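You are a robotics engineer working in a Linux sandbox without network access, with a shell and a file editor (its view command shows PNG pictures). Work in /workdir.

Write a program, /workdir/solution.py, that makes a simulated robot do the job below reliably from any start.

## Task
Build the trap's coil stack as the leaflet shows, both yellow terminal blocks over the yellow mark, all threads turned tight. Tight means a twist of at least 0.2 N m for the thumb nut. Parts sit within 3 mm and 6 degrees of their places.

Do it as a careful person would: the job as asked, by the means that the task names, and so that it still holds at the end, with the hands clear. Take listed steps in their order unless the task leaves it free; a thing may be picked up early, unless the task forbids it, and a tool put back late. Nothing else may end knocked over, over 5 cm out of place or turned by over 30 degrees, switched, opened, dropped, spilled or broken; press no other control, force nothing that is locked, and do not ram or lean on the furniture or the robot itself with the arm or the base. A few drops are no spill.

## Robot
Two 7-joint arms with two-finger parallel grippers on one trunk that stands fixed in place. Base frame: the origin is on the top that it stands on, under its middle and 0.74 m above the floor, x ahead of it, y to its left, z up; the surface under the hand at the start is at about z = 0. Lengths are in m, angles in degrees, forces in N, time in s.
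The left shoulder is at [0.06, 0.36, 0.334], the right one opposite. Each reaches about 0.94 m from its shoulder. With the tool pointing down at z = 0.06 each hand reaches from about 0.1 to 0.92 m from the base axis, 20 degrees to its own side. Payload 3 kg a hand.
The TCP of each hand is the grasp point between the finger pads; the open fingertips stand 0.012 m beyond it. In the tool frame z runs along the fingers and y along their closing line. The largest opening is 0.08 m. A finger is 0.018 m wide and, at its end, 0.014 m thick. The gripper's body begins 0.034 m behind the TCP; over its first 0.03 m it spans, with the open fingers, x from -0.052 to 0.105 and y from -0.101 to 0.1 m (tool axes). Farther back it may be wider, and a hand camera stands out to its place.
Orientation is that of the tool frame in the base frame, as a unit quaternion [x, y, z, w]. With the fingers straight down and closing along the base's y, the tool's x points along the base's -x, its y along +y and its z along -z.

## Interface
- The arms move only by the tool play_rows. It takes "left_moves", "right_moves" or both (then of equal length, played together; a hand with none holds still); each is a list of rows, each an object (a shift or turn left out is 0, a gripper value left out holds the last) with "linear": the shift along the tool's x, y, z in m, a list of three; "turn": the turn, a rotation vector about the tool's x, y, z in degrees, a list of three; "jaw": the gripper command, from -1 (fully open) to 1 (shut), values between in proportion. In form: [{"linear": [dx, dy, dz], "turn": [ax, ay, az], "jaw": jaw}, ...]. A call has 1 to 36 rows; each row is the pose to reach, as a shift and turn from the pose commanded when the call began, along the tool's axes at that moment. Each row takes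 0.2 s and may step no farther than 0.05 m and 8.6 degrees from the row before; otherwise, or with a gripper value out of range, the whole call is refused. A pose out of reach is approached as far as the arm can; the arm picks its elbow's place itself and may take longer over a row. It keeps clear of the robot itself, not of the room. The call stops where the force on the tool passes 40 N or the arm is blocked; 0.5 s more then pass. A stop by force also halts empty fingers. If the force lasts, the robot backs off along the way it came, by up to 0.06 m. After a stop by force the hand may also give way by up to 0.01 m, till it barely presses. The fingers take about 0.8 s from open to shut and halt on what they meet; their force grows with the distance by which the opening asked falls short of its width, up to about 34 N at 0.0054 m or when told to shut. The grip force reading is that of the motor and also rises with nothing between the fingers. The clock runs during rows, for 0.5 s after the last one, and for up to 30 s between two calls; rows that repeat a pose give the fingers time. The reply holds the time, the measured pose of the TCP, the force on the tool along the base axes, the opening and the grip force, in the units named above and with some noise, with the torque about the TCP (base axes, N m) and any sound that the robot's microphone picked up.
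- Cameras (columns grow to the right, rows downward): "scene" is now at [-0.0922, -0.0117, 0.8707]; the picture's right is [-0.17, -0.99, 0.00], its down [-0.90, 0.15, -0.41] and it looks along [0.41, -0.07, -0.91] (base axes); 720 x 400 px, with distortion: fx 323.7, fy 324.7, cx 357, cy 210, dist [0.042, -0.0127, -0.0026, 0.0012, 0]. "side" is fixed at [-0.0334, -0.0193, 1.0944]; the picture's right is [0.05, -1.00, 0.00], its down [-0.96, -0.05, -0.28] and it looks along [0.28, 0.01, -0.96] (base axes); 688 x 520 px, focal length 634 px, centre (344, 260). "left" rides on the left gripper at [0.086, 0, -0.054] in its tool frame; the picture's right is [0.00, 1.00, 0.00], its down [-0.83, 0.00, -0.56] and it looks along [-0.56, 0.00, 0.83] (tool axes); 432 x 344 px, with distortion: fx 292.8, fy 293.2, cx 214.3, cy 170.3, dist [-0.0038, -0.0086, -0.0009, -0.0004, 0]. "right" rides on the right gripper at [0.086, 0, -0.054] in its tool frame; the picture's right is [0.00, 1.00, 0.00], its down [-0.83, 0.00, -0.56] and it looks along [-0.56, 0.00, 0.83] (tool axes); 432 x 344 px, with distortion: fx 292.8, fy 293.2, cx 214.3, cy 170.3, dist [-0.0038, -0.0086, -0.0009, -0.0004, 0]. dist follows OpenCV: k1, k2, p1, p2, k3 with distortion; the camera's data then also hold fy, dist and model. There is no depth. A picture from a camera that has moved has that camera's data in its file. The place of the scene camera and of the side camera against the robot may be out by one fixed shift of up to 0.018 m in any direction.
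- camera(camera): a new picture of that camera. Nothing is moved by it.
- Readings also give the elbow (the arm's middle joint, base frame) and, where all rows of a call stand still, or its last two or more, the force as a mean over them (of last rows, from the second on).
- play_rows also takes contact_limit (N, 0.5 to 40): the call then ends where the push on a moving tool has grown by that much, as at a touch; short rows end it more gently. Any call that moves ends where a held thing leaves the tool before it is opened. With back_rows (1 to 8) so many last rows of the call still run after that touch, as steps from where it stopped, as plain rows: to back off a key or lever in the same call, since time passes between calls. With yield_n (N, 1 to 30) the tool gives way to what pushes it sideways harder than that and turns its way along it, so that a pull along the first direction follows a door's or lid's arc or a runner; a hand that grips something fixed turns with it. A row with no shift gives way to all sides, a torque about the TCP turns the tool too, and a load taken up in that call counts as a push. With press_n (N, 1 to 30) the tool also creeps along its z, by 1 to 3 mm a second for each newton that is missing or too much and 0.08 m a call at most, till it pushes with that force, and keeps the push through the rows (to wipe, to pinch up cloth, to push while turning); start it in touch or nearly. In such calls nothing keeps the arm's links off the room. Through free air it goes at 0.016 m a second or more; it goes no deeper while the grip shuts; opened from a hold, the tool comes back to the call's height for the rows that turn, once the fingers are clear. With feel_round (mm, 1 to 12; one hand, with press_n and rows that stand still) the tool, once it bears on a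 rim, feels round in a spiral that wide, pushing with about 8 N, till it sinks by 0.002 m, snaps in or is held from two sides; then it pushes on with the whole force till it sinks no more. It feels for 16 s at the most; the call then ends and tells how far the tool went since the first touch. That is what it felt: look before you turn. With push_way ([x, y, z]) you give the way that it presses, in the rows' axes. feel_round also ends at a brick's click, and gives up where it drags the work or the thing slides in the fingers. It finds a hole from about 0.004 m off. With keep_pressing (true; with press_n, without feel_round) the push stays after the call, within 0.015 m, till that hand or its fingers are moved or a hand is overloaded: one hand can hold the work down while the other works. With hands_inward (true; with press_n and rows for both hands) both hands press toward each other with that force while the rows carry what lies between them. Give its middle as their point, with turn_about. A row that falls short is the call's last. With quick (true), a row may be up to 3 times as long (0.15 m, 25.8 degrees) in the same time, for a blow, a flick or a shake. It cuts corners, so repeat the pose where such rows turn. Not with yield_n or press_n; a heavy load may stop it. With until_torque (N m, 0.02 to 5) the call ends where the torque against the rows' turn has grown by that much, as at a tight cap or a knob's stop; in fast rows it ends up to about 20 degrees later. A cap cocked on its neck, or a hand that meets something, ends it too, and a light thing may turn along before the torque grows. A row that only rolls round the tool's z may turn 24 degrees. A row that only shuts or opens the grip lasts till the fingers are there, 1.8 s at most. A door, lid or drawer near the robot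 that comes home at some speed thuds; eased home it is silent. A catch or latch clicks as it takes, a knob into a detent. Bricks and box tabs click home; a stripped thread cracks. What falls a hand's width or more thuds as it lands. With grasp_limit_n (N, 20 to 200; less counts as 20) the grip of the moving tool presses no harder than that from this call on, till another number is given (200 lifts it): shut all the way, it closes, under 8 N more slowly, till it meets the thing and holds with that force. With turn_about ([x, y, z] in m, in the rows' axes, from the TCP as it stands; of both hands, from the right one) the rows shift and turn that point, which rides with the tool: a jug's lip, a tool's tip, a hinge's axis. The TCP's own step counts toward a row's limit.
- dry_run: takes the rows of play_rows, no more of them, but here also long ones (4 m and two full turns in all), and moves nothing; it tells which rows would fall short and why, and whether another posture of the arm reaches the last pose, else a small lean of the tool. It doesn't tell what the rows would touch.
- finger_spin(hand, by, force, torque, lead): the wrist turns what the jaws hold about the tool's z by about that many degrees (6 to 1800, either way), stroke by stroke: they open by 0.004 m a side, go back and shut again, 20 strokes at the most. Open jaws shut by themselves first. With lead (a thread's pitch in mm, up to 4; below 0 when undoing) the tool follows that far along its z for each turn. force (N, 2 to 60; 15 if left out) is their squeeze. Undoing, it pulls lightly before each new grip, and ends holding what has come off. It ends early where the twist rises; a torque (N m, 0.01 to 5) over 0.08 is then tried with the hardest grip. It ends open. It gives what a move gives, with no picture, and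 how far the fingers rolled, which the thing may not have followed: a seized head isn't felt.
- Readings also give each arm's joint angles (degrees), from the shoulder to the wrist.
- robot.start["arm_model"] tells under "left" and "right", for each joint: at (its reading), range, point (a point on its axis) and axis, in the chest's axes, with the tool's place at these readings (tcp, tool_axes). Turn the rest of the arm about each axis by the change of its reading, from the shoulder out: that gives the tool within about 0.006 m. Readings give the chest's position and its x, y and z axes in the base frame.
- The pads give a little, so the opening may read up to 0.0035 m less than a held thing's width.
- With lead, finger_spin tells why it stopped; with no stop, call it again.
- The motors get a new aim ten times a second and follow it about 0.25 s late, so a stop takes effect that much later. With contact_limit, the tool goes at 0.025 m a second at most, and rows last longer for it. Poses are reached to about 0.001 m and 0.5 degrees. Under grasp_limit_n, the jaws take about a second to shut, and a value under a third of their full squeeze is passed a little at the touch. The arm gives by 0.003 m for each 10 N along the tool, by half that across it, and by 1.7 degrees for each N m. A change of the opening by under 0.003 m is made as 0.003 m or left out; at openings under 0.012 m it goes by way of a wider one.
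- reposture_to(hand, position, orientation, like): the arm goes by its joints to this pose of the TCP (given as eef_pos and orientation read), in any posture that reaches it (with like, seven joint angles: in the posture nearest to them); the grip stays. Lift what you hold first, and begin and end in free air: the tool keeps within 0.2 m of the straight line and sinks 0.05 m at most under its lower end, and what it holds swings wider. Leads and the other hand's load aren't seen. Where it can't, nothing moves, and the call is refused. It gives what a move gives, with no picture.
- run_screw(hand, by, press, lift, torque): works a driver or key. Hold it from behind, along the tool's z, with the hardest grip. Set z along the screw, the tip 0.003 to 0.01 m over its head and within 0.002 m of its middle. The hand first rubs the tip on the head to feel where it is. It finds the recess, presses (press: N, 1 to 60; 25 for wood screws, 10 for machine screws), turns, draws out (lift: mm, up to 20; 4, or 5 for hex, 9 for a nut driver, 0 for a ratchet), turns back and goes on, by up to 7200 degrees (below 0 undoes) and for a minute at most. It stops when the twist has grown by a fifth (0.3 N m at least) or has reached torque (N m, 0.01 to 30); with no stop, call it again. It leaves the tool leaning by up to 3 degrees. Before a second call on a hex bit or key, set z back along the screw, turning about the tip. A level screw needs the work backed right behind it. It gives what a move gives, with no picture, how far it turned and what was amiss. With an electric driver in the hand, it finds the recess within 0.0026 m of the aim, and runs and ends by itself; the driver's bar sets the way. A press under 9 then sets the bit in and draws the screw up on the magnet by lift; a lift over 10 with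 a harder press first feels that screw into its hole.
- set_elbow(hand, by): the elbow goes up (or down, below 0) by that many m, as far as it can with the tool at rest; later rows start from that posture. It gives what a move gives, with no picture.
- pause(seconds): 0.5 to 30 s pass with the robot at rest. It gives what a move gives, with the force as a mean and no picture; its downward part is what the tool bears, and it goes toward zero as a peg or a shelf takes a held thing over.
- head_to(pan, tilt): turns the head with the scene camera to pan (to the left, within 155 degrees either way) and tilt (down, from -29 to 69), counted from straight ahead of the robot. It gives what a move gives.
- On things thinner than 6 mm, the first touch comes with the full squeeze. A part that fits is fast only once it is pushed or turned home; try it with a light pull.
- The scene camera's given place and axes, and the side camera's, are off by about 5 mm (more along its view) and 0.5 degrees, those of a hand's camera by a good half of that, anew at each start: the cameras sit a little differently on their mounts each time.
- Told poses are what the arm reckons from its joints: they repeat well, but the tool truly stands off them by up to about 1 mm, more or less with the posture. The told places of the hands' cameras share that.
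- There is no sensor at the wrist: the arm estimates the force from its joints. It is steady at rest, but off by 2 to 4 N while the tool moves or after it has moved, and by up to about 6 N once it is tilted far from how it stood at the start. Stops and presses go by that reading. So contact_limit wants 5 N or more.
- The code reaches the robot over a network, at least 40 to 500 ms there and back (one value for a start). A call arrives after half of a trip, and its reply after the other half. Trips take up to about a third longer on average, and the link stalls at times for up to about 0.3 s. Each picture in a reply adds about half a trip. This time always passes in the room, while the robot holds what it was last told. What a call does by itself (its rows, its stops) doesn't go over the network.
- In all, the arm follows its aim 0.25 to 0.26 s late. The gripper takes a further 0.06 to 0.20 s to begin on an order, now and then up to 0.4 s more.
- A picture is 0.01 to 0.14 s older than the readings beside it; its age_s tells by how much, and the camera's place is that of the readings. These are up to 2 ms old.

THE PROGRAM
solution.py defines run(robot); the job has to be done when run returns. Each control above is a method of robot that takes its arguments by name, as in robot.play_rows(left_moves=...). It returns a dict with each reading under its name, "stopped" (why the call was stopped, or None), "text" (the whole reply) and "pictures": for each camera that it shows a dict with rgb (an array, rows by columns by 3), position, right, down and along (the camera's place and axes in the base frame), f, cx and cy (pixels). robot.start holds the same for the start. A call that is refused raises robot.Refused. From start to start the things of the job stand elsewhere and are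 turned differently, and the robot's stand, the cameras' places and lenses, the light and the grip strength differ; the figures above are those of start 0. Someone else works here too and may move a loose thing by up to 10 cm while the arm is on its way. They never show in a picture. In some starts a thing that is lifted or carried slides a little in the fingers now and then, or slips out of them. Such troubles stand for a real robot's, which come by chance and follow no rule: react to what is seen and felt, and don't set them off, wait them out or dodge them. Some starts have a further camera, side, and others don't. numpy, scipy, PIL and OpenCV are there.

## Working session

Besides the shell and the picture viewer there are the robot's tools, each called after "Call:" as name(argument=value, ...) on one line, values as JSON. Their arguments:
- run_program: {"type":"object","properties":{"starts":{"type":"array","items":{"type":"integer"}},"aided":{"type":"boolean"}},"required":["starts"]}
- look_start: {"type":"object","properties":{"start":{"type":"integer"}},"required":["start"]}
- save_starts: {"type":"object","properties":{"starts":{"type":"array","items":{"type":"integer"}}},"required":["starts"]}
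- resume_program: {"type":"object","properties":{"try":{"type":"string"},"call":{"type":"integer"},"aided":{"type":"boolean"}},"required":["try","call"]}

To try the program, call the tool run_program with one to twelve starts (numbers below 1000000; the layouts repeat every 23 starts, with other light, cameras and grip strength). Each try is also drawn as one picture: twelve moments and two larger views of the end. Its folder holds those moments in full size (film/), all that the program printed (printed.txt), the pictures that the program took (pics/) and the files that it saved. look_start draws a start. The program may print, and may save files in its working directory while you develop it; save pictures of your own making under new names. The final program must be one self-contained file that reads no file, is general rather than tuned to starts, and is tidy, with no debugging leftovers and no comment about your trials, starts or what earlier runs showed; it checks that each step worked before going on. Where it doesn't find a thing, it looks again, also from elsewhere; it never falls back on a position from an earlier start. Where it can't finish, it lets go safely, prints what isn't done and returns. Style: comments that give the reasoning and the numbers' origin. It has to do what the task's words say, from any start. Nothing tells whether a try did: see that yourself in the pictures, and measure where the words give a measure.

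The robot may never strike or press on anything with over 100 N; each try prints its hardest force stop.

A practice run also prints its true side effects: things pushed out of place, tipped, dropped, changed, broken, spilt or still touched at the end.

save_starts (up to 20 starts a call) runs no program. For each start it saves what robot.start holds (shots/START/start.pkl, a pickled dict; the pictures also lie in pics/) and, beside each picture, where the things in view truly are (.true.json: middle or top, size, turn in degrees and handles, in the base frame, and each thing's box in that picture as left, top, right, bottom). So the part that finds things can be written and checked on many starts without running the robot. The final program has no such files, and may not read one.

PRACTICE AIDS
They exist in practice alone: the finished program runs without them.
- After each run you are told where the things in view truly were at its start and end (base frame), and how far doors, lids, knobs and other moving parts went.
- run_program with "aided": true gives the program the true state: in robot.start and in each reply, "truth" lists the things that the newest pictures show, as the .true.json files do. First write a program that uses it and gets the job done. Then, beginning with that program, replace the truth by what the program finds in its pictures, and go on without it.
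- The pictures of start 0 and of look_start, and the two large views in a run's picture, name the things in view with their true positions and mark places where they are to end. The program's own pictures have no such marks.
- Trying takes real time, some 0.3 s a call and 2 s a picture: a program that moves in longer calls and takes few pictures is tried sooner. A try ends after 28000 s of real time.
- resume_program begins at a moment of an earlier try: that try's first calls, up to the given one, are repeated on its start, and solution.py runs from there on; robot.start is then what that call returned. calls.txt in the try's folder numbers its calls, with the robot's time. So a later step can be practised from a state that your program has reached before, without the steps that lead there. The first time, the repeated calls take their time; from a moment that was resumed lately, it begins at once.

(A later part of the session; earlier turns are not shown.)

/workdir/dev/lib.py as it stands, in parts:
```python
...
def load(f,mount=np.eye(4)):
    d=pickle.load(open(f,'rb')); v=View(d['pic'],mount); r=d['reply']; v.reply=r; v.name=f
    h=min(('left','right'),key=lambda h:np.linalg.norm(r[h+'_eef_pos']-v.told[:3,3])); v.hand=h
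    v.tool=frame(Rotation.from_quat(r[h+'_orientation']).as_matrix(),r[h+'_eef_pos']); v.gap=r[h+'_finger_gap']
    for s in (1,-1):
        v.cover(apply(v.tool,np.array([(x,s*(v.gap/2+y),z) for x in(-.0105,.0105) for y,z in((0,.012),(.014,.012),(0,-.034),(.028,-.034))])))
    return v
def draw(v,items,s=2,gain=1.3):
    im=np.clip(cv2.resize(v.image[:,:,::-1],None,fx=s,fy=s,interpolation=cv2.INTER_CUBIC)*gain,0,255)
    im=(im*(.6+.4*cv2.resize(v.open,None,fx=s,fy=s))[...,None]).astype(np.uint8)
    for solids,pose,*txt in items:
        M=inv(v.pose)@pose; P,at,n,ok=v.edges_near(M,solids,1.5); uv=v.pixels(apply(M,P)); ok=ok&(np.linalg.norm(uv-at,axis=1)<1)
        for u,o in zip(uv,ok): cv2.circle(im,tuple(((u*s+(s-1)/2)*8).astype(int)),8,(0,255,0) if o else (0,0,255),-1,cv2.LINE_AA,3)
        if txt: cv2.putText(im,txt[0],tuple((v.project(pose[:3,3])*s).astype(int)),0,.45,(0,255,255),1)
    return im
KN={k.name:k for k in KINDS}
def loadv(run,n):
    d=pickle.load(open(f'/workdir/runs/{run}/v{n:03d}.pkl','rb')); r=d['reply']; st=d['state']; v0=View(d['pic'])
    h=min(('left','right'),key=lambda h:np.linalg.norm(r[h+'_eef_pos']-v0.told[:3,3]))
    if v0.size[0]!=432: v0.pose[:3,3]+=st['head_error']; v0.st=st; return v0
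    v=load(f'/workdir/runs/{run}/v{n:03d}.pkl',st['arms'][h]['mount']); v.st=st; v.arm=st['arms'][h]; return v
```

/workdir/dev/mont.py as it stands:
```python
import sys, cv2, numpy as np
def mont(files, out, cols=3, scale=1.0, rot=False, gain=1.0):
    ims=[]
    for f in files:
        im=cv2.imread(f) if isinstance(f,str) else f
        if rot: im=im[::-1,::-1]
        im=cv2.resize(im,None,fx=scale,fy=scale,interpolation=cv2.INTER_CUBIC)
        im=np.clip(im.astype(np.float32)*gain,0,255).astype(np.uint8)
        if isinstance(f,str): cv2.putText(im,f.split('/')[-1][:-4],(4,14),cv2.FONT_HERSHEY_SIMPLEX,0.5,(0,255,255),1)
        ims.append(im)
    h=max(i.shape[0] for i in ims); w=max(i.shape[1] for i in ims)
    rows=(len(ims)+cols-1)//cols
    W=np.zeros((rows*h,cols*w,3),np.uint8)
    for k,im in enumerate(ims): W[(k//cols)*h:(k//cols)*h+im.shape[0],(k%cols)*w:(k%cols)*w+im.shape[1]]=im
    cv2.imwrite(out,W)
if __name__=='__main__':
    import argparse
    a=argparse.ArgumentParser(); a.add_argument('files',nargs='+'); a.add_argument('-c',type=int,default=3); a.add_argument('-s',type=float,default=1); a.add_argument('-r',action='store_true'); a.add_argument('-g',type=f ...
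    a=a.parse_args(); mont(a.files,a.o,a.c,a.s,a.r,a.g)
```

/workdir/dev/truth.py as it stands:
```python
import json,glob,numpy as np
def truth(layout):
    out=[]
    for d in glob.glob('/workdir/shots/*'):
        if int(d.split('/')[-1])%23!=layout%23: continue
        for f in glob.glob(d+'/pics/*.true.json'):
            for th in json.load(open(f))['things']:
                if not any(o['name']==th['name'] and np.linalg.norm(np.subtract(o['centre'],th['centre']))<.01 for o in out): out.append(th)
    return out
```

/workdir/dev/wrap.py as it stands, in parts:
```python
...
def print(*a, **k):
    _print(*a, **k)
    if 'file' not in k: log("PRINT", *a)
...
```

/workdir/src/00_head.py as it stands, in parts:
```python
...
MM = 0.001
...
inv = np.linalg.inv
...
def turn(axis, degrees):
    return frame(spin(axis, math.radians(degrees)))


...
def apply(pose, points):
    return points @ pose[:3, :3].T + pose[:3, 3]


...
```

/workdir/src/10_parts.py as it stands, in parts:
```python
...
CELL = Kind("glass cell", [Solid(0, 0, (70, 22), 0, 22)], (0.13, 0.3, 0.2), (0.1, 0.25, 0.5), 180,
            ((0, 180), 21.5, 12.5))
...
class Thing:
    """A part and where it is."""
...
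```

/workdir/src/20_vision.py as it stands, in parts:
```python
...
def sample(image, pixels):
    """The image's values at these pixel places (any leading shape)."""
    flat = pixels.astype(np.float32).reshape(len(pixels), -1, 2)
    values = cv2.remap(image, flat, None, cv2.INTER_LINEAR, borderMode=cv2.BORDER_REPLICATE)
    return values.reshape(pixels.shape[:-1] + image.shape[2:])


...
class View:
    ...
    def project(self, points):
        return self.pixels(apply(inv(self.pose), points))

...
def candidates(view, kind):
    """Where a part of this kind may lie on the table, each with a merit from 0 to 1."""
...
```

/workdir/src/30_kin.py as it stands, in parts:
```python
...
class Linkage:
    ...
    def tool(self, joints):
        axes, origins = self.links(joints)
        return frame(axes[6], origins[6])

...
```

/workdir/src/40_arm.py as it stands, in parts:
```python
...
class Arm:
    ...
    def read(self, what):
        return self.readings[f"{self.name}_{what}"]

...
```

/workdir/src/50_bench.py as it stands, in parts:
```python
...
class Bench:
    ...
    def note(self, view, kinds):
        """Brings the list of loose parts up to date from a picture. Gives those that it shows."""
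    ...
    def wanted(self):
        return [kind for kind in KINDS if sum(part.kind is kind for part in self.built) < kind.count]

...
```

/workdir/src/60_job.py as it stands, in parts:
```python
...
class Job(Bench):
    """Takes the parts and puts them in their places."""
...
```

View /workdir/pics/m.png

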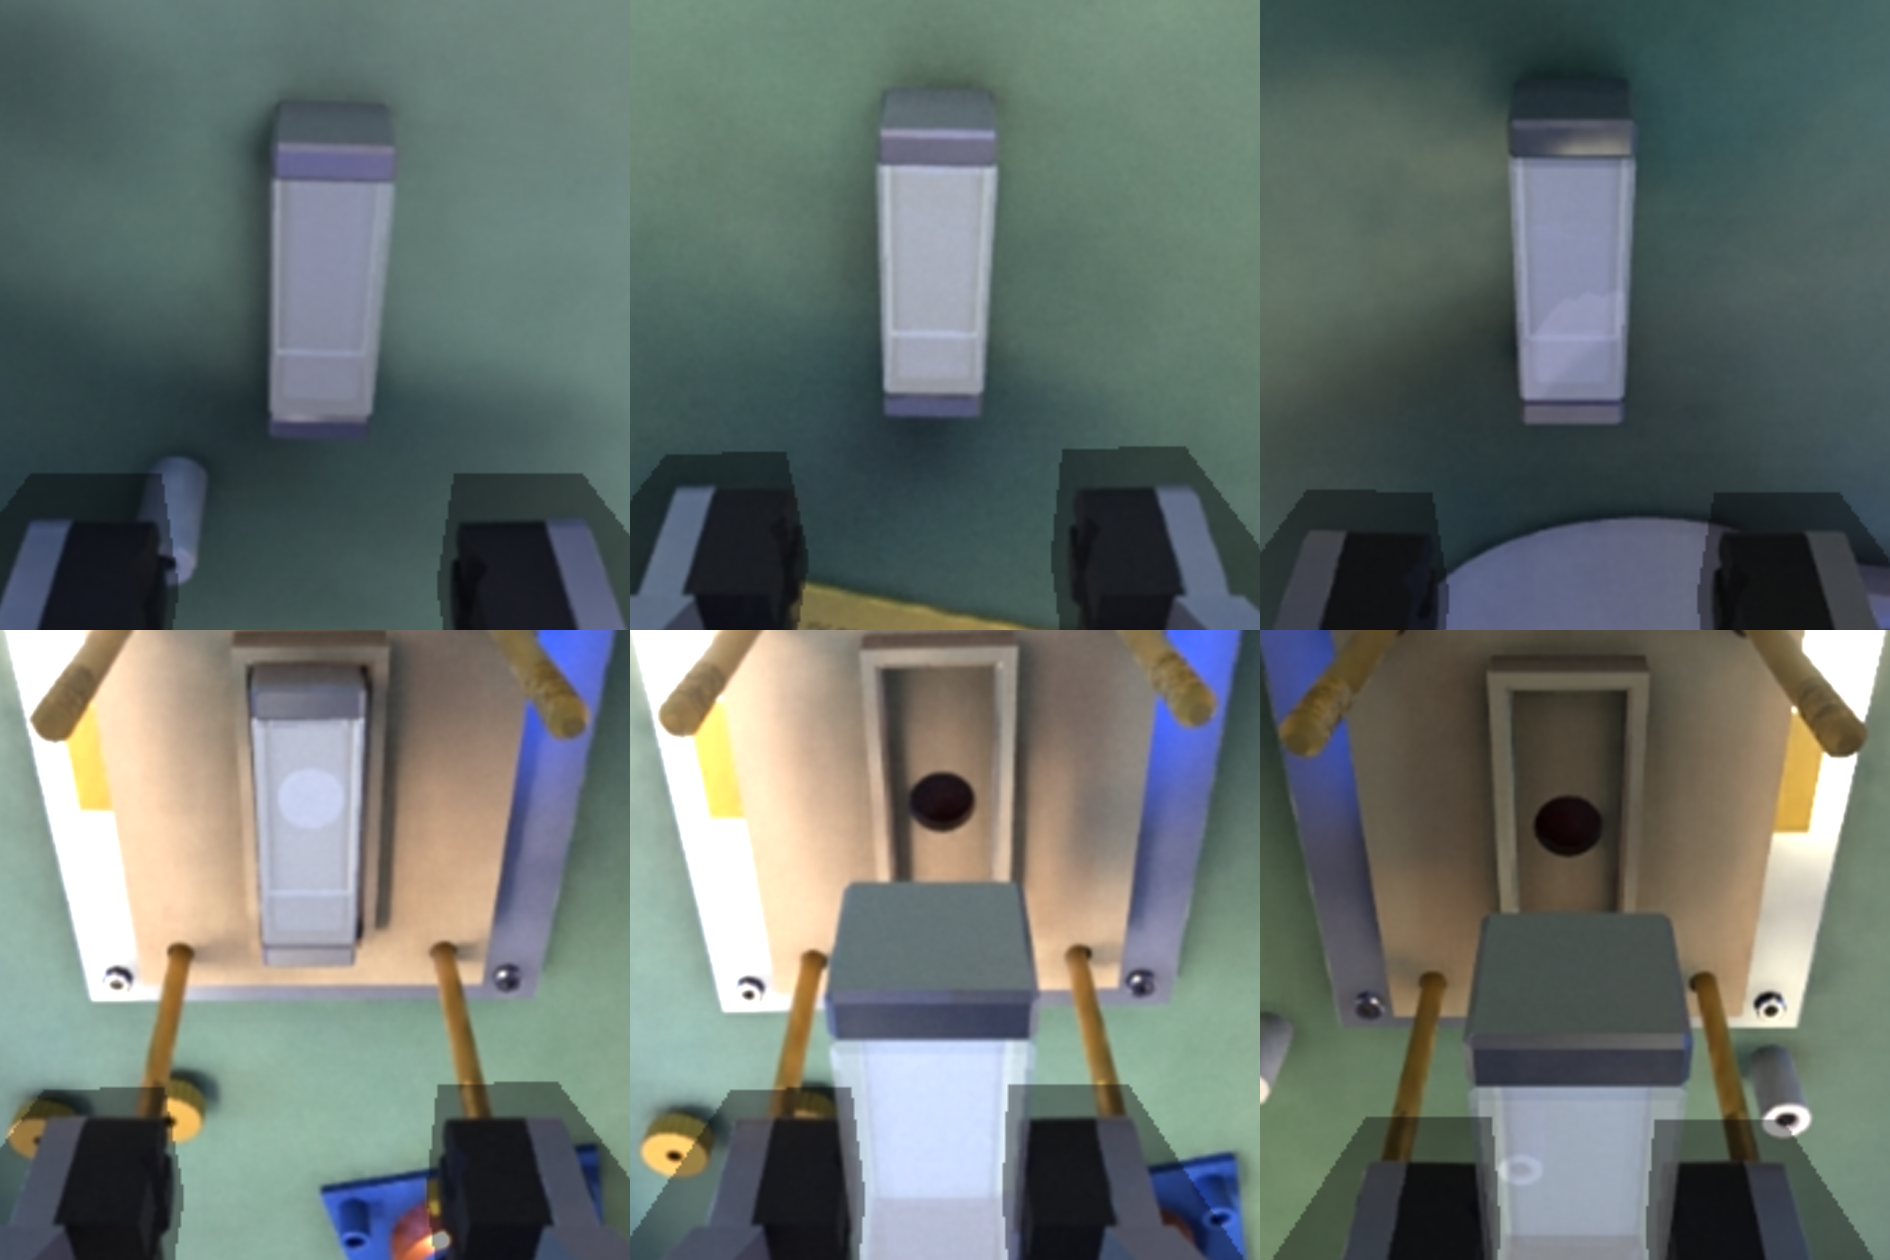

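```bash
cd /workdir && python - <<'E'
exec(open('/workdir/dev/lib.py').read())
from scipy.signal import find_peaks
for run,n,held in [('012_start2',55,0),('012_start4',57,0),('012_start8',60,0),('012_start8',58,0),('012_start2',62,1),('012_start4',64,1),('012_start8',66,1)]:
    v=loadv(run,n)
    if held: pose=v.tool@v.arm['held'][1]
    else:
        pose=[p for k,p,m in v.st['loose'] if k=='glass cell']
        c=[t.pose for m,t in candidates(v,CELL)]
        if not c: continue
        pose=c[0]
    eye=apply(inv(pose),v.pose[:3,3])
    if eye[0]<0: pose=pose@turn('z',180); eye=apply(inv(pose),v.pose[:3,3])
    xs=np.arange(-42,62,0.05)
    P=np.stack([np.stack([xs,np.full_like(xs,y),np.full_like(xs,22)],1) for y in np.linspace(-6,6,9)])*MM
    prof=sample(v.image,v.project(apply(pose,P.reshape(-1,3))).reshape(9,-1,2)).mean(0)
    g=np.linalg.norm(prof[6:]-prof[:-6],axis=1); pk,_=find_peaks(g,height=1.2,distance=10,prominence=0.8)
    print(run,n,'eye',eye*1e3,[(round(xs[k+3],1),int(g[k])) for k in pk])
    ys=np.arange(-16,16,0.05)
    for x0 in (32,15):
      P=np.stack([np.stack([np.full_like(ys,x),ys,np.full_like(ys,22)],1) for x in np.linspace(x0-1,x0+1,5)])*MM
      prof=sample(v.image,v.project(apply(pose,P.reshape(-1,3))).reshape(5,-1,2)).mean(0)
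      g=np.linalg.norm(prof[6:]-prof[:-6],axis=1); pk,_=find_peaks(g,height=1.2,distance=10,prominence=0.8)
      print('     y',x0,[(round(ys[k+3],1),int(g[k])) for k in pk])
E
```

```text
012_start2 55 eye [ 91.121   6.283 147.891] [(np.float64(-35.0), 2), (np.float64(-30.1), 14), (np.float64(-23.3), 2), (np.float64(-11.5), 4), (np.float64(-10.0), 4), (np.float64(28.0), 19), (np.float64(29.0), 5), (np.float64(33.6), 5), (np.float64(35.2), 14), (np.float64(40.9), 1), (np.float64(42.9), 5), (np.float64(44.5), 2)]
     y 32 [(np.float64(-10.2), 5), (np.float64(10.3), 14), (np.float64(13.7), 4)]
     y 15 [(np.float64(-10.9), 11), (np.float64(-8.9), 4), (np.float64(-7.7), 4), (np.float64(-6.4), 1), (np.float64(7.8), 3), (np.float64(9.2), 6), (np.float64(10.8), 25), (np.float64(14.4), 2)]
012_start4 57 eye [ 91.737   0.532 152.827] [(np.float64(-34.5), 12), (np.float64(-29.3), 3), (np.float64(-26.9), 16), (np.float64(-23.1), 3), (np.float64(-11.7), 6), (np.float64(-9.7), 6), (np.float64(26.5), 4), (np.float64(28.1), 30), (np.float64(29.3), 1), (np.float64(33.4), 20), (np.float64(35.0), 20), (np.float64(42.4), 4), (np.float64(44.5), 2), (np.float64(53.5), 1)]
     y 32 [(np.float64(-14.6), 1), (np.float64(-10.3), 5), (np.float64(10.1), 10), (np.float64(13.5), 1), (np.float64(14.9), 1)]
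     y 15 [(np.float64(-11.1), 28), (np.float64(-8.6), 9), (np.float64(-7.6), 2), (np.float64(7.0), 2), (np.float64(8.4), 8), (np.float64(10.0), 20), (np.float64(11.1), 30)]
012_start8 60 eye [ 87.516  -0.264 147.905] [(np.float64(-35.0), 13), (np.float64(-29.3), 11), (np.float64(-27.8), 19), (np.float64(-22.7), 3), (np.float64(-11.7), 4), (np.float64(-10.3), 3), (np.float64(-0.9), 1), (np.float64(26.5), 9), (np.float64(28.1), 18), (np.float64(29.0), 20), (np.float64(30.5), 5), (np.float64(34.1), 6), (np.float64(35.5), 20), (np.float64(40.3), 1), (np.float64(42.6), 2), (np.float64(44.0), 2)]
     y 32 [(np.float64(-11.3), 7), (np.float64(-10.4), 9), (np.float64(-8.1), 1), (np.float64(-4.8), 1), (np.float64(0.2), 3), (np.float64(4.9), 1), (np.float64(10.8), 12)]
     y 15 [(np.float64(-11.1), 31), (np.float64(-9.7), 9), (np.float64(-8.6), 9), (np.float64(-7.1), 4), (np.float64(2.3), 1), (np.float64(7.3), 2), (np.float64(8.8), 11), (np.float64(9.7), 15), (np.float64(11.2), 21)]
012_start8 58 eye [145.912 -19.761 267.401] [(np.float64(-34.4), 8), (np.float64(-29.7), 4), (np.float64(-27.3), 12), (np.float64(-23.5), 1), (np.float64(-14.3), 1), (np.float64(-12.4), 1), (np.float64(26.8), 7), (np.float64(28.9), 40), (np.float64(34.2), 52), (np.float64(39.6), 1), (np.float64(44.1), 3), (np.float64(49.1), 3)]
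     y 32 [(np.float64(-10.0), 45), (np.float64(-7.9), 2), (np.float64(9.6), 30), (np.float64(10.3), 44), (np.float64(12.2), 2)]
     y 15 [(np.float64(-10.8), 10), (np.float64(6.3), 1), (np.float64(7.7), 3), (np.float64(10.8), 11)]
012_start2 62 eye [84.104 -2.02  77.941] [(np.float64(-31.6), 3), (np.float64(-30.2), 18), (np.float64(-21.3), 1), (np.float64(1.4), 4), (np.float64(25.6), 4), (np.float64(27.9), 56), (np.float64(32.9), 15), (np.float64(34.9), 10), (np.float64(48.1), 5), (np.float64(53.0), 8), (np.float64(57.8), 8)]
     y 32 [(np.float64(-14.8), 22), (np.float64(-12.5), 17), (np.float64(-11.7), 26), (np.float64(9.0), 10), (np.float64(9.9), 42), (np.float64(11.7), 31), (np.float64(13.9), 25)]
     y 15 [(np.float64(-14.3), 2), (np.float64(-12.4), 19), (np.float64(-11.7), 23), (np.float64(-10.7), 8), (np.float64(-9.6), 7), (np.float64(-9.1), 10), (np.float64(-8.0), 4), (np.float64(3.1), 2), (np.float64(3.9), 3), (np.float64(6.0), 6), (np.float64(6.9), 4), (np.float64(10.0), 47), (np.float64(11.8), 4), (np.float64(13.6), 1)]
012_start4 64 eye [86.782 -2.858 82.823] [(np.float64(-33.0), 6), (np.float64(-26.4), 9), (np.float64(-19.2), 2), (np.float64(0.5), 1), (np.float64(2.1), 8), (np.float64(26.7), 6), (np.float64(27.8), 1), (np.float64(28.7), 62), (np.float64(33.9), 16), (np.float64(35.6), 5), (np.float64(48.4), 29), (np.float64(53.6), 20), (np.float64(54.6), 13), (np.float64(58.2), 9), (np.float64(59.0), 16), (np.float64(60.1), 2), (np.float64(61.1), 1)]
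     y 32 [(np.float64(-13.1), 2), (np.float64(-11.8), 10), (np.float64(-10.9), 48), (np.float64(-5.4), 1), (np.float64(-2.6), 1), (np.float64(-0.7), 1), (np.float64(0.4), 2), (np.float64(1.3), 1), (np.float64(4.3), 1), (np.float64(5.2), 1), (np.float64(6.2), 1), (np.float64(9.1), 27), (np.float64(9.9), 31), (np.float64(11.4), 38), (np.float64(13.8), 29)]
     y 15 [(np.float64(-14.5), 1), (np.float64(-12.9), 1), (np.float64(-11.7), 67), (np.float64(-10.5), 33), (np.float64(-9.2), 10), (np.float64(-8.3), 13), (np.float64(-7.4), 7), (np.float64(4.1), 3), (np.float64(6.0), 6), (np.float64(6.7), 4), (np.float64(7.2), 5), (np.float64(8.5), 17), (np.float64(10.1), 66), (np.float64(14.1), 1)]
012_start8 66 eye [86.625  0.406 77.783] [(np.float64(-31.7), 1), (np.float64(-29.5), 20), (np.float64(-21.2), 2), (np.float64(-0.1), 1), (np.float64(2.1), 8), (np.float64(11.8), 2), (np.float64(13.1), 1), (np.float64(15.3), 1), (np.float64(16.3), 1), (np.float64(25.3), 6), (np.float64(26.4), 2), (np.float64(27.2), 65), (np.float64(32.5), 21), (np.float64(34.6), 4), (np.float64(48.5), 6), (np.float64(54.2), 12), (np.float64(55.1), 7), (np.float64(58.2), 6), (np.float64(59.3), 9)]
     y 32 [(np.float64(-15.1), 10), (np.float64(-12.9), 29), (np.float64(-11.3), 40), (np.float64(-10.5), 6), (np.float64(-7.6), 1), (np.float64(-5.3), 1), (np.float64(-1.0), 1), (np.float64(5.5), 1), (np.float64(10.0), 35), (np.float64(11.0), 5), (np.float64(14.2), 23)]
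     y 15 [(np.float64(-14.6), 2), (np.float64(-12.7), 1), (np.float64(-11.4), 53), (np.float64(-10.5), 7), (np.float64(-9.6), 14), (np.float64(-9.0), 1), (np.float64(-7.8), 8), (np.float64(-7.2), 8), (np.float64(-5.5), 2), (np.float64(3.4), 9), (np.float64(4.9), 8), (np.float64(6.6), 3), (np.float64(7.5), 19), (np.float64(8.1), 22), (np.float64(9.3), 14), (np.float64(9.9), 20), (np.float64(10.8), 42), (np.float64(12.5), 2), (np.float64(15.1), 2)]
```

```bash
cd /workdir && cut -c1-210 runs/012_start4/log.txt | grep -v choose_entry | sed -n '95,275p' | cut -c1-150
```

```text
[ 119.2|   176] #70 camera left
[ 119.2|   176]   refine check_base [ 0.02  0.71 -0.69 -0.    0.    0.08] share 0.92
[ 119.2|   176]   refine sits [ 0.16 -0.43 -1.81  0.04  0.5  -0.15] share 0.89
[ 119.2|   177]   choose_pick (1.4s) left spacer sleeve at [414.82  85.18] tilt 0 cost 0.80
[ 121.8|   179] #71 play_r l  p=[349.2 -46.8 153.1] F=[-1.7, -0.1, -1.3] gap=31.7/0.0   
[ 123.7|   180] #72 repost l  p=[414.3  84.7 100.3] F=[-0.6, -0.7, 0.2] gap=31.7/0.1 dq=2.4 q=[ 16.  11.  20. 147. -10.  23. -45.]  
[ 123.7|   181] #73 camera left
[ 123.7|   182]   note (0.3s) sleeve 416.4,85.0,-0 m0.58
[ 125.9|   183] #74 play_r l  p=[416.5  85.2  66.1] F=[-0.8, -0.8, 0.8] gap=31.7/0.0   
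[ 128.1|   185] #75 play_r l {'contact_limit': 7} p=[416.   85.1  30.7] F=[-0.4, 0.4, 0.5] gap=31.7/0.1   
[ 129.1|   186] #76 play_r l {'grasp_limit_n': 200} p=[416.   85.1  30.8] F=[-0.7, 0.3, 0.8] gap=14.6/37.9   
[ 130.3|   187] #77 play_r l  p=[416.   85.3 100.9] F=[-1.1, -1.7, -0.3] gap=14.6/38.0   
[ 130.3|   188]   route (0.0s) 3 postures
[ 131.6|   190] #78 repost l  p=[416.1  85.2 180.5] F=[-1.2, -0.5, -1.1] gap=14.6/38.2 dq=0.2 q=[ 14.  -2.  24. 146.   2.  35. -54.]  
[ 133.2|   192] #79 repost l  p=[385.4 -95.6 158.5] F=[-0.3, -0.3, -1.0] gap=14.6/37.5 dq=0.6 q=[ 44.  17.  11. 125.  -5.  39. -18.]  
[ 133.2|   193] #80 camera left
[ 133.2|   193]   refine check_grip [ 0.01  0.31 -0.98 -0.19  0.15 -0.  ] share 0.76
[ 133.2|   193]   refine check_base [-0.38  1.14 -0.25 -0.    0.    0.16] share 0.88
[ 134.2|   194] #81 play_r l  p=[385.5 -95.3 142.8] F=[0.0, -0.3, 0.6] gap=14.6/38.1   
[ 135.4|   195] #82 play_r l {'contact_limit': 7} p=[386.1 -95.3 130.7] F=[-0.4, -0.7, 0.7] gap=14.6/37.7   
[ 138.2|   199] #83 play_r l {'contact_limit': 12} p=[386.4 -95.3  75.5] F=[0.5, 0.7, 0.6] gap=14.6/38.1   
[ 139.2|   201] #84 play_r l  p=[386.4 -95.3  75.6] F=[0.5, 0.7, 0.6] gap=29.5/0.2   
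[ 140.6|   202] #85 play_r l  p=[386.2 -94.8 157.1] F=[-0.7, -0.7, -0.2] gap=29.5/0.1   
[ 140.6|   203] #86 camera left
[ 140.6|   203]   refine check_base [-0.38  0.85 -0.43 -0.    0.    0.15] share 0.86
[ 140.6|   203]   refine sits [ 0.41  0.25  0.63 -0.09  0.05 -0.  ] share 0.84
[ 140.6|   204]   choose_pick (1.1s) left spacer sleeve at [290.16  90.58] tilt 0 cost 1.35
[ 140.6|   204]   route (0.0s) 3 postures
[ 143.1|   205] #87 repost l  p=[386.  -94.6 236.7] F=[-0.6, -1.8, -1.1] gap=29.5/0.0 dq=0.5 q=[ 42.   9.  13. 123.  -2.  49. -19.]  
[ 145.1|   207] #88 repost l  p=[290.1  90.8 100.3] F=[0.1, -2.1, -0.3] gap=29.5/0.1 dq=10.8 q=[  6.  -1.  45. 164.   4.  17. -43.]  
[ 145.1|   207] #89 camera left
[ 145.1|   208]   note (0.3s) sleeve 291.2,92.4,0 m0.58
[ 146.5|   209] #90 play_r l  p=[291.5  92.7  65.8] F=[-0.5, 1.3, -0.3] gap=29.5/0.0   
[ 148.7|   211] #91 play_r l {'contact_limit': 7} p=[291.1  92.8  30.5] F=[-1.0, -0.3, 1.0] gap=29.5/0.0   
[ 149.7|   212] #92 play_r l {'grasp_limit_n': 200} p=[291.1  92.7  30.6] F=[-1.1, 0.1, 1.5] gap=14.2/38.0   
[ 150.9|   214] #93 play_r l  p=[290.6  92.7 100.4] F=[0.0, 0.8, 0.7] gap=14.2/38.0   
[ 150.9|   214]   route (0.0s) 3 postures
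[ 152.4|   216] #94 repost l  p=[290.6  93.  180.3] F=[-0.6, -0.1, -0.7] gap=14.2/37.8 dq=1.7 q=[ 18. -21.  35. 163.  20.  36. -55.]  
[ 154.0|   219] #95 repost l  p=[386.6  -1.1 158.2] F=[-1.7, -2.8, -0.3] gap=14.2/38.0 dq=0.7 q=[ 28.   7.  20. 140.  -4.  34. -55.]  
[ 154.0|   220] #96 camera left
[ 154.0|   220]   refine check_grip [-0.03 -0.24 -0.74  0.08 -0.03 -0.  ] share 0.80
[ 154.0|   220]   refine check_base [ 1.05 -0.2   0.24  0.   -0.    0.08] share 0.67
[ 154.9|   221] #97 play_r l  p=[385.8  -2.5 143.1] F=[-0.6, 0.1, 0.8] gap=14.2/37.6   
[ 156.1|   223] #98 play_r l {'contact_limit': 7} p=[386.   -2.7 131.1] F=[-0.3, -2.1, -0.4] gap=14.2/38.0   
[ 159.1|   226] #99 play_r l {'contact_limit': 12} p=[386.4  -2.2  76.1] F=[-2.6, -0.6, 0.0] gap=14.2/38.2   
[ 160.1|   227] #100 play_r l  p=[386.4  -2.2  76.2] F=[-2.5, -1.0, 0.1] gap=30.2/0.1   
[ 161.5|   228] #101 play_r l  p=[385.6  -2.  158.8] F=[-0.7, -0.7, -0.1] gap=30.2/0.1   
[ 161.5|   229] #102 camera left
[ 161.5|   229]   refine check_base [-0.03  0.2   0.22 -0.    0.    0.08] share 0.72
[ 161.5|   229]   refine sits [ 0.22  0.   -0.09  0.03 -0.05 -0.  ] share 0.91
[ 161.5|   230]   choose_pick (0.9s) right spacer sleeve at [363.98 355.96] tilt 0 cost 1.71
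[ 164.1|   231] #103 play_r r  p=[ 367.  -359.8  641.6] F=[0.5, 0.6, -1.4] gap=29.5/0.1   
[ 166.7|   234] #104 repost l  p=[366.7 360.5 642.7] F=[-0.9, -0.2, 0.1] gap=30.2/0.0 dq=2.1 q=[  0. -35.   0. 105.   0. 110. -45.]  
[ 169.6|   236] #105 repost r  p=[579.4 -12.6 468.4] F=[-0.7, -0.1, -1.9] gap=29.5/0.0 dq=1.6 q=[ 32.  12.   4.  82.  -4.  86. -47.]  
[ 171.9|   237] #106 repost r  p=[363.9 355.1 100.9] F=[-0.3, 0.7, -1.1] gap=29.5/0.0 dq=1.5 q=[ 63.  60.   8.  59.  -8.  61. -50.]  
[ 171.9|   238] #107 camera right
[ 171.9|   239]   note (0.4s) sleeve 227.1,366.4,-0 m0.58; sleeve 367.3,360.3,-0 m0.52
[ 174.3|   240] #108 play_r r  p=[367.6 360.6  65.7] F=[-0.2, 1.1, 0.0] gap=29.5/0.0   
[ 176.5|   243] #109 play_r r {'contact_limit': 7} p=[367.7 360.8  31.1] F=[0.4, 0.3, 0.1] gap=29.5/0.1   
[ 177.7|   244] #110 play_r r {'grasp_limit_n': 200} p=[367.7 360.8  31.2] F=[0.5, 0.5, 0.1] gap=14.9/38.0   
[ 179.1|   245] #111 play_r r  p=[367.2 360.4 101. ] F=[0.9, 0.5, 0.1] gap=14.9/38.1   
[ 182.7|   250] #112 repost r  p=[313.7  -2.6 158.7] F=[-0.7, 0.7, -1.1] gap=14.9/38.4 dq=3.7 q=[  35.   -0.   20.  149.    0.   31. -111.]  
[ 182.7|   251] #113 camera right
[ 182.7|   251]   refine check_grip [-0.01  0.04 -0.09 -0.    0.06 -0.  ] share 0.74
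[ 182.7|   251]   refine check_base [ 0.18 -0.16  0.13  0.   -0.    0.46] share 0.89
[ 183.8|   252] #114 play_r r  p=[313.1  -2.7 143.6] F=[-1.2, 0.0, -0.9] gap=14.9/37.8   
[ 185.1|   254] #115 play_r r {'contact_limit': 7} p=[313.3  -2.7 131.8] F=[-0.2, -1.0, -0.6] gap=14.9/38.1   
[ 187.8|   257] #116 play_r r {'contact_limit': 12} p=[312.8  -2.5  77.3] F=[-2.3, 0.7, -1.5] gap=14.9/38.3   
[ 189.0|   258] #117 play_r r  p=[312.8  -2.5  77.3] F=[-2.3, 1.0, -1.5] gap=29.9/0.1   
[ 190.6|   259] #118 play_r r  p=[312.8  -2.5 158.7] F=[-0.5, 0.7, -0.7] gap=29.9/0.0   
[ 190.6|   260] #119 camera right
[ 190.6|   260]   refine check_base [ 0.38 -0.48 -0.21  0.   -0.   -0.01] share 0.84
[ 190.6|   260]   refine sits [ 0.28  0.25  0.25 -0.05 -0.14  0.  ] share 0.83
[ 190.6|   262]   choose_pick (1.5s) right spacer sleeve at [227.12 366.36] tilt -15 cost 2.30
[ 190.6|   262]   route (0.0s) 3 postures
[ 193.8|   264] #120 repost r  p=[394.  107.6 194.1] F=[-0.2, -0.7, -1.1] gap=29.9/0.1 dq=0.6 q=[ 36.  14.  20. 125. -19.  37. -95.]  
[ 196.1|   266] #121 repost r  p=[227.9 366.  102.5] F=[-1.6, 1.2, 0.1] gap=29.9/0.0 dq=0.4 q=[ 39.  61.  48.  82. -38.  48. -44.]  
[ 196.1|   267] #122 camera right
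[ 196.1|   268]   note (0.5s) sleeve 226.6,366.8,0 m0.50
[ 197.8|   269] #123 play_r r  p=[226.9 366.4  67.1] F=[0.7, 1.0, 0.2] gap=29.9/0.1   
[ 200.0|   271] #124 play_r r {'contact_limit': 7} p=[227.7 366.4  32.4] F=[0.1, -0.8, -1.5] gap=29.9/0.0   
[ 201.2|   272] #125 play_r r {'grasp_limit_n': 200} p=[227.7 366.4  32.5] F=[-0.1, -0.3, -1.5] gap=14.2/38.3   
[ 202.4|   274] #126 play_r r  p=[226.7 365.7 102. ] F=[0.6, 0.3, -1.7] gap=14.2/38.2   
[ 202.4|   274]   route (0.0s) 3 postures
[ 206.5|   282] #127 repost r  p=[315.1 -95.7 240.8] F=[-0.4, 1.6, -0.5] gap=14.2/38.2 dq=2.0 q=[  25.  -17.   20.  148.   10.   63. -173.]  
[ 207.7|   284] #128 repost r  p=[314.9 -95.9 161. ] F=[-1.7, 0.6, 1.3] gap=14.2/37.7 dq=2.4 q=[  24.   -6.   21.  152.    8.   49. -171.]  
[ 207.7|   286] #129 camera right
[ 207.7|   286]   refine check_grip [ 0.19  0.24 -0.8  -0.12 -0.55  0.15] share 0.84
[ 207.7|   286]   refine check_base [ 0.33 -0.37  0.15 -0.    0.    0.12] share 0.93
[ 208.7|   288] #130 play_r r  p=[313.6 -96.5 144.9] F=[-1.1, 0.7, -0.5] gap=14.2/38.3   
[ 209.8|   290] #131 play_r r {'contact_limit': 7} p=[313.6 -96.3 133.5] F=[-0.3, 1.0, -0.7] gap=14.2/37.9   
[ 212.8|   295] #132 play_r r {'contact_limit': 12} p=[313.7 -96.5  78.5] F=[1.1, -0.8, -0.6] gap=14.2/37.8   
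[ 214.0|   296] #133 play_r r  p=[313.7 -96.5  78.5] F=[1.3, -0.6, -0.6] gap=30.2/0.0   
[ 215.4|   298] #134 play_r r  p=[313.2 -96.2 160.5] F=[-0.4, -2.0, -0.7] gap=30.2/0.0   
[ 215.4|   298] #135 camera right
[ 215.4|   298]   refine check_base [-0.07 -0.52 -0.07 -0.    0.    0.17] share 0.81
[ 215.4|   299]   refine sits [ 0.12  0.27 -0.17 -0.15 -0.06  0.  ] share 0.85
[ 215.4|   299]   choose_pick (0.2s) right blue coil at [ 422.15 -289.71] tilt 0 cost 0.71
[ 217.2|   300] #136 play_r r  p=[313.4 -96.1 160.3] F=[-0.2, -1.6, -1.0] gap=79.9/0.0   
[ 217.2|   300]   route (0.0s) 3 postures
[ 218.3|   301] #137 repost r  p=[313.6 -96.1 240.8] F=[0.1, 0.8, -1.2] gap=79.9/0.1 dq=0.3 q=[  26.  -17.   18.  149.   10.   62. -173.]  
[ 220.8|   304] #138 repost r  p=[ 422.3 -289.9   88.6] F=[-1.1, 2.1, 0.1] gap=79.9/0.1 dq=4.1 q=[  56.    5.  -42.  161.   12.   16. -103.]  
[ 220.8|   305] #139 camera right
[ 220.8|   306]   note (0.4s) blue 420.9,-292.2,-166 m0.67
[ 222.4|   307] #140 play_r r  p=[ 421.2 -292.    53.8] F=[-0.3, 1.2, -0.5] gap=79.9/0.0   
[ 224.6|   309] #141 play_r r {'contact_limit': 7} p=[ 420.5 -292.2   18.6] F=[-0.2, 0.8, -0.1] gap=79.9/0.0   
[ 226.1|   311] #142 play_r r {'grasp_limit_n': 200} p=[ 420.3 -292.1   18.7] F=[-2.7, 1.9, 0.2] gap=73.8/37.8   
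[ 227.3|   313] #143 play_r r  p=[ 420.  -292.3   88.9] F=[0.1, 0.9, -5.0] gap=73.8/38.4   
[ 227.3|   313]   route (0.0s) 3 postures
[ 228.8|   316] #144 repost r  p=[ 419.8 -292.2  168.7] F=[-1.2, -0.6, -4.2] gap=73.8/38.3 dq=1.5 q=[ 46. -17. -40. 161. -19.  33. -80.]  
[ 231.0|   319] #145 repost r  p=[350.1 -49.6 146.8] F=[-0.8, 0.4, -5.3] gap=73.8/38.0 dq=3.6 q=[  50.   -0.   -3.  152.   -0.   29. -133.]  
[ 231.0|   320] #146 camera right
[ 231.0|   320]   refine check_grip [ 0.81 -0.24 -0.24 -0.01  0.1  -0.33] share 0.71
[ 231.0|   320]   refine check_base [ 0.24 -0.48 -0.22 -0.    0.    0.01] share 0.80
[ 232.1|   322] #147 play_r r  p=[348.8 -49.7 131.2] F=[-0.3, 0.2, -3.3] gap=73.8/37.8   
[ 233.3|   323] #148 play_r r {'contact_limit': 7} p=[348.4 -49.8 119.1] F=[-2.0, 2.3, -3.7] gap=73.8/38.5   
[ 235.6|   328] #149 play_r r {'contact_limit': 12} p=[348.5 -49.7  87.6] F=[-0.7, 1.6, -2.4] gap=73.8/38.2   stopped in row 7 (right hand): the force
[ 236.4|   331] #150 play_r r {'contact_limit': 12} p=[348.7 -49.6  87.6] F=[-1.2, 1.8, -0.3] gap=73.8/37.9   
[ 237.2|   336] #151 play_r r {'contact_limit': 12} p=[348.6 -49.6  87.6] F=[-1.1, 2.0, 1.5] gap=73.8/38.4   
[ 238.0|   340] #152 play_r r {'contact_limit': 12} p=[348.5 -49.7  87.6] F=[-0.7, 2.2, 1.1] gap=73.8/37.9   
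[ 239.0|   344] #153 play_r r  p=[348.5 -49.7  86.3] F=[-0.4, 1.0, -0.5] gap=79.9/0.2   
[ 240.2|   346] #154 play_r r  p=[348.3 -50.6 146.2] F=[0.4, -0.3, -1.5] gap=79.9/0.0   
[ 240.2|   347] #155 camera right
[ 240.2|   347]   refine check_base [ 0.13 -0.46 -0.1   0.    0.    0.04] share 0.66
[ 240.2|   347]   refine sits [-0.1   0.27  0.42  0.04  0.09 -0.13] share 0.83
[ 240.2|   348]   choose_pick (0.5s) right clamp plate at [ 529.41 -477.44] tilt 0 cost 0.70
[ 241.9|   349] #156 play_r r  p=[348.4 -50.4 146.4] F=[0.4, -0.1, -1.8] gap=55.1/0.0   
[ 244.1|   351] #157 repost r  p=[ 529.2 -477.9   89. ] F=[-0.6, 1.7, -0.7] gap=55.1/0.0 dq=3.0 q=[   7.   17.  -19.  140.   14.   24. -158.]  
[ 244.1|   352] #158 camera right
[ 244.1|   352]   note (0.2s) clamp 528.9,-483.3,43 m0.54
[ 245.5|   353] #159 play_r r  p=[ 529.1 -483.2   54.3] F=[-1.1, -0.6, -1.6] gap=55.1/0.0   
[ 247.7|   355] #160 play_r r {'contact_limit': 7} p=[ 529.3 -483.1   18.8] F=[-0.3, -0.3, 0.2] gap=55.1/0.0   
[ 249.2|   356] #161 play_r r {'grasp_limit_n': 200} p=[ 529.3 -483.1   18.7] F=[0.6, -0.9, -0.2] gap=41.8/37.7   
[ 250.4|   357] #162 play_r r  p=[ 527.7 -483.2   88.5] F=[-1.3, 1.6, -3.3] gap=41.8/37.5   
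[ 250.4|   357]   route (0.0s) 3 postures
[ 251.6|   358] #163 repost r  p=[ 528.6 -482.8  169.3] F=[-0.4, 1.6, -4.1] gap=41.8/38.0 dq=0.8 q=[   7.    5.  -22.  140.    3.   35. -150.]  
[ 254.1|   361] #164 repost r  p=[350.7 -49.8 146.3] F=[-0.4, 0.2, -3.9] gap=41.8/38.4 dq=0.2 q=[  35.   -0.   12.  152.    0.   29. -133.]  
[ 254.1|   362] #165 camera right
[ 254.1|   362]   refine check_grip [-0.73  0.14 -0.11 -0.01  0.33  0.11] share 0.75
[ 254.1|   362]   refine check_base [ 0.33 -0.61 -0.08 -0.    0.    0.01] share 0.69
[ 255.8|   364] #166 play_r r  p=[349.5 -49.5 131.1] F=[-2.2, 0.7, -2.0] gap=41.8/38.0   
[ 257.0|   365] #167 play_r r {'contact_limit': 7} p=[350.2 -49.5 119.3] F=[-0.5, -0.6, -2.3] gap=41.8/37.5   
[ 258.2|   368] #168 play_r r {'contact_limit': 12} p=[350.  -49.5 109.8] F=[-0.2, 0.1, 2.9] gap=41.8/37.4   
[ 259.6|   371] #169 play_r r  p=[350.1 -49.6 109.8] F=[1.0, 0.6, 0.7] gap=54.7/0.0   
[ 260.6|   371] #170 play_r r  p=[349.5 -49.9 146.4] F=[0.2, 2.4, -1.7] gap=54.7/0.0   
[ 260.6|   372] #171 camera right
[ 260.6|   372]   refine check_base [ 0.21 -0.32 -0.31  0.   -0.    0.06] share 0.52
[ 260.6|   372]   refine sits [ 0.27 -0.55  0.29 -0.28 -0.14 -0.11] share 0.74
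[ 260.6|   373]   choose_pick (1.4s) left thumb nut at [ 246.29 -209.8 ] tilt 0 cost 2.11
[ 263.2|   375] #172 play_r l  p=[367.4 360.1 642.5] F=[-0.7, -0.8, -0.5] gap=40.1/0.1   
[ 266.3|   376] #173 repost r  p=[ 366.7 -360.   642.7] F=[-1.0, 0.9, -1.7] gap=54.7/0.1 dq=0.3 q=[  0. -35.   0. 105.   0. 110. -45.]  
[ 268.0|   377] #174 repost l  p=[516.1  54.9 400.3] F=[-0.1, -2.6, 0.3] gap=40.1/0.0 dq=1.9 q=[ 28.  -2.   8. 110.  -8.  72. -63.]  
[ 269.7|   378] #175 repost l  p=[ 245.7 -209.3   85.7] F=[-0.9, -0.9, -0.3] gap=40.1/0.0 dq=0.8 q=[ 54.  32.  18. 116. -16.  35. -82.]  
[ 269.7|   379] #176 camera left
[ 269.7|   379]   note (0.1s) nut 295.9,-198.6,0 m0.66
[ 269.7|   379] PRINT Trying again: the thumb nut is not where it was.
[ 269.7|   380]   choose_pick (1.0s) left thumb nut at [ 295.93 -198.6 ] tilt 0 cost 1.14
[ 273.8|   382] #177 repost l  p=[ 296.3 -198.9   86. ] F=[-1.5, -0.4, -0.5] gap=40.1/0.0 dq=1.9 q=[  40.   35.   27.  114.  -25.   37. -171.]  
[ 273.8|   383] #178 camera left
[ 273.8|   383]   note (0.1s) nut 294.9,-197.3,-0 m0.74; nut 244.3,-208.6,-0 m0.25
[ 273.8|   383] PRINT Trying again: the thumb nut needs another grip.
[ 275.2|   384] #179 play_r l  p=[ 295.6 -199.   158.6] F=[-1.3, 0.2, -0.6] gap=40.1/0.0   
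[ 275.2|   386]   choose_pick (1.4s) left thumb nut at [ 294.94 -197.34] tilt 0 cost 1.38
[ 279.6|   388] #180 repost l  p=[ 294.8 -196.9   86.4] F=[-1.3, -1.6, -0.1] gap=40.1/0.0 dq=2.0 q=[ 65.  31.   2. 115.  -2.  34. -82.]  
[ 279.6|   389] #181 camera left
[ 279.6|   389]   note (0.1s) 
[ 279.6|   389] PRINT Trying again: the thumb nut is not where it was.
[ 281.0|   390] #182 play_r l  p=[ 294.2 -196.8  158. ] F=[0.8, -0.7, -2.4] gap=40.1/0.0   
[ 281.0|   391]   choose_pick (1.1s) left thumb nut at [ 244.26 -208.58] tilt 0 cost 1.26
[ 283.2|   392] #183 repost l  p=[ 245.  -208.7   85.7] F=[-0.7, -0.8, 0.2] gap=40.1/0.0 dq=1.8 q=[ 58.  31.  13. 116. -12.  34. -85.]  
[ 283.2|   392] #184 camera left
[ 283.2|   392]   note (0.1s) nut 295.2,-199.0,0 m0.70
[ 283.2|   392] PRINT Trying again: the thumb nut is not where it was.
[ 283.2|   394]   choose_pick (1.0s) left thumb nut at [ 295.24 -198.98] tilt 0 cost 1.09
[ 287.2|   396] #185 repost l  p=[ 295.3 -199.1   85.8] F=[-0.8, -1.5, -1.0] gap=40.1/0.1 dq=2.1 q=[  41.   35.   27.  114.  -25.   37. -171.]  
[ 287.2|   397] #186 camera left
[ 287.2|   397]   note (0.1s) nut 295.1,-197.4,-0 m0.73; nut 244.4,-208.7,-0 m0.25
[ 287.2|   397] PRINT Trying again: the thumb nut needs another grip.
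[ 288.6|   398] #187 play_r l  p=[ 295.2 -199.   158.2] F=[-1.2, -1.2, -1.6] gap=40.1/0.1   
[ 288.6|   399]   choose_pick (1.5s) left thumb nut at [ 295.13 -197.42] tilt 0 cost 1.39
[ 293.1|   402] #188 repost l  p=[ 295.4 -197.6   85.9] F=[-0.3, -1.1, 0.2] gap=40.1/0.0 dq=3.1 q=[ 65.  31.   2. 115.  -2.  34. -82.]  
```

```bash
cd /workdir && cat >> dev/lib.py <<'E'
def revive(v):
    "A Job in the state that a logged picture was taken in"
    class R:
        class Refused(Exception): pass
        start=None
    r=R(); lay=pickle.load(open('/workdir/shots/0/start.pkl','rb')); r.start=lay
    j=Job(r); st=v.st; j.arms[0].readings.update(getattr(v,'reply',{}))
    j.base,j.leaflet,j.head_error=st['base'],st['leaflet'],st['head_error']
    j.built=[Thing(KN[k],p) for k,p in st['built']]; j.loose=[]
    for k,p,m in st['loose']:
        t=Thing(KN[k],p); t.merit=m; j.loose.append(t)
    for a in j.arms:
        s=st['arms'][a.name]; a.mount,a.base,a.aim,a.opening=s['mount'],s['base'],s['aim'],s['opening']
        a.held=s['held'] and Thing(KN[s['held'][0]],s['held'][1])
        if st['active']==a.name: j.active=a
    return j
E
python - <<'E'
exec(open('/workdir/dev/lib.py').read())
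ims=[]
for run,n in [('012_start4',176),('012_start4',178),('012_start4',181),('012_start8',56)]:
    v=loadv(run,n); j=revive(v); seen=j.note(v,j.wanted()); ims.append(draw(v,[(t.kind.solids,t.pose,f'{t.merit:.2f}') for t in seen],s=2))
    print([(k.name,[round(m,2) for m,t in candidates(v,k)]) for k in j.wanted()])
mont(ims,'/workdir/pics/m.png',2,0.9)
E
```

```text
[('thumb nut', [np.float64(0.66), np.float64(0.15)])]
[('thumb nut', [np.float64(0.74), np.float64(0.25)])]
[('thumb nut', [np.float64(0.0), np.float64(0.1), np.float64(0.0), np.float64(0.0)])]
[('blue coil', []), ('clamp plate', []), ('glass cell', [np.float64(0.21), np.float64(0.0), np.float64(0.0)]), ('thumb nut', [np.float64(0.03), np.float64(0.02)]), ('spacer sleeve', [np.float64(0.56), np.float64(0.56), np.float64(0.05), np.float32(0.0), np.float32(0.0), np.float64(0.03), np.float64(0.13), np.float64(0.13), np.float64(0.03), np.float64(0.11), np.float64(0.03), np.float64(0.03)])]
```

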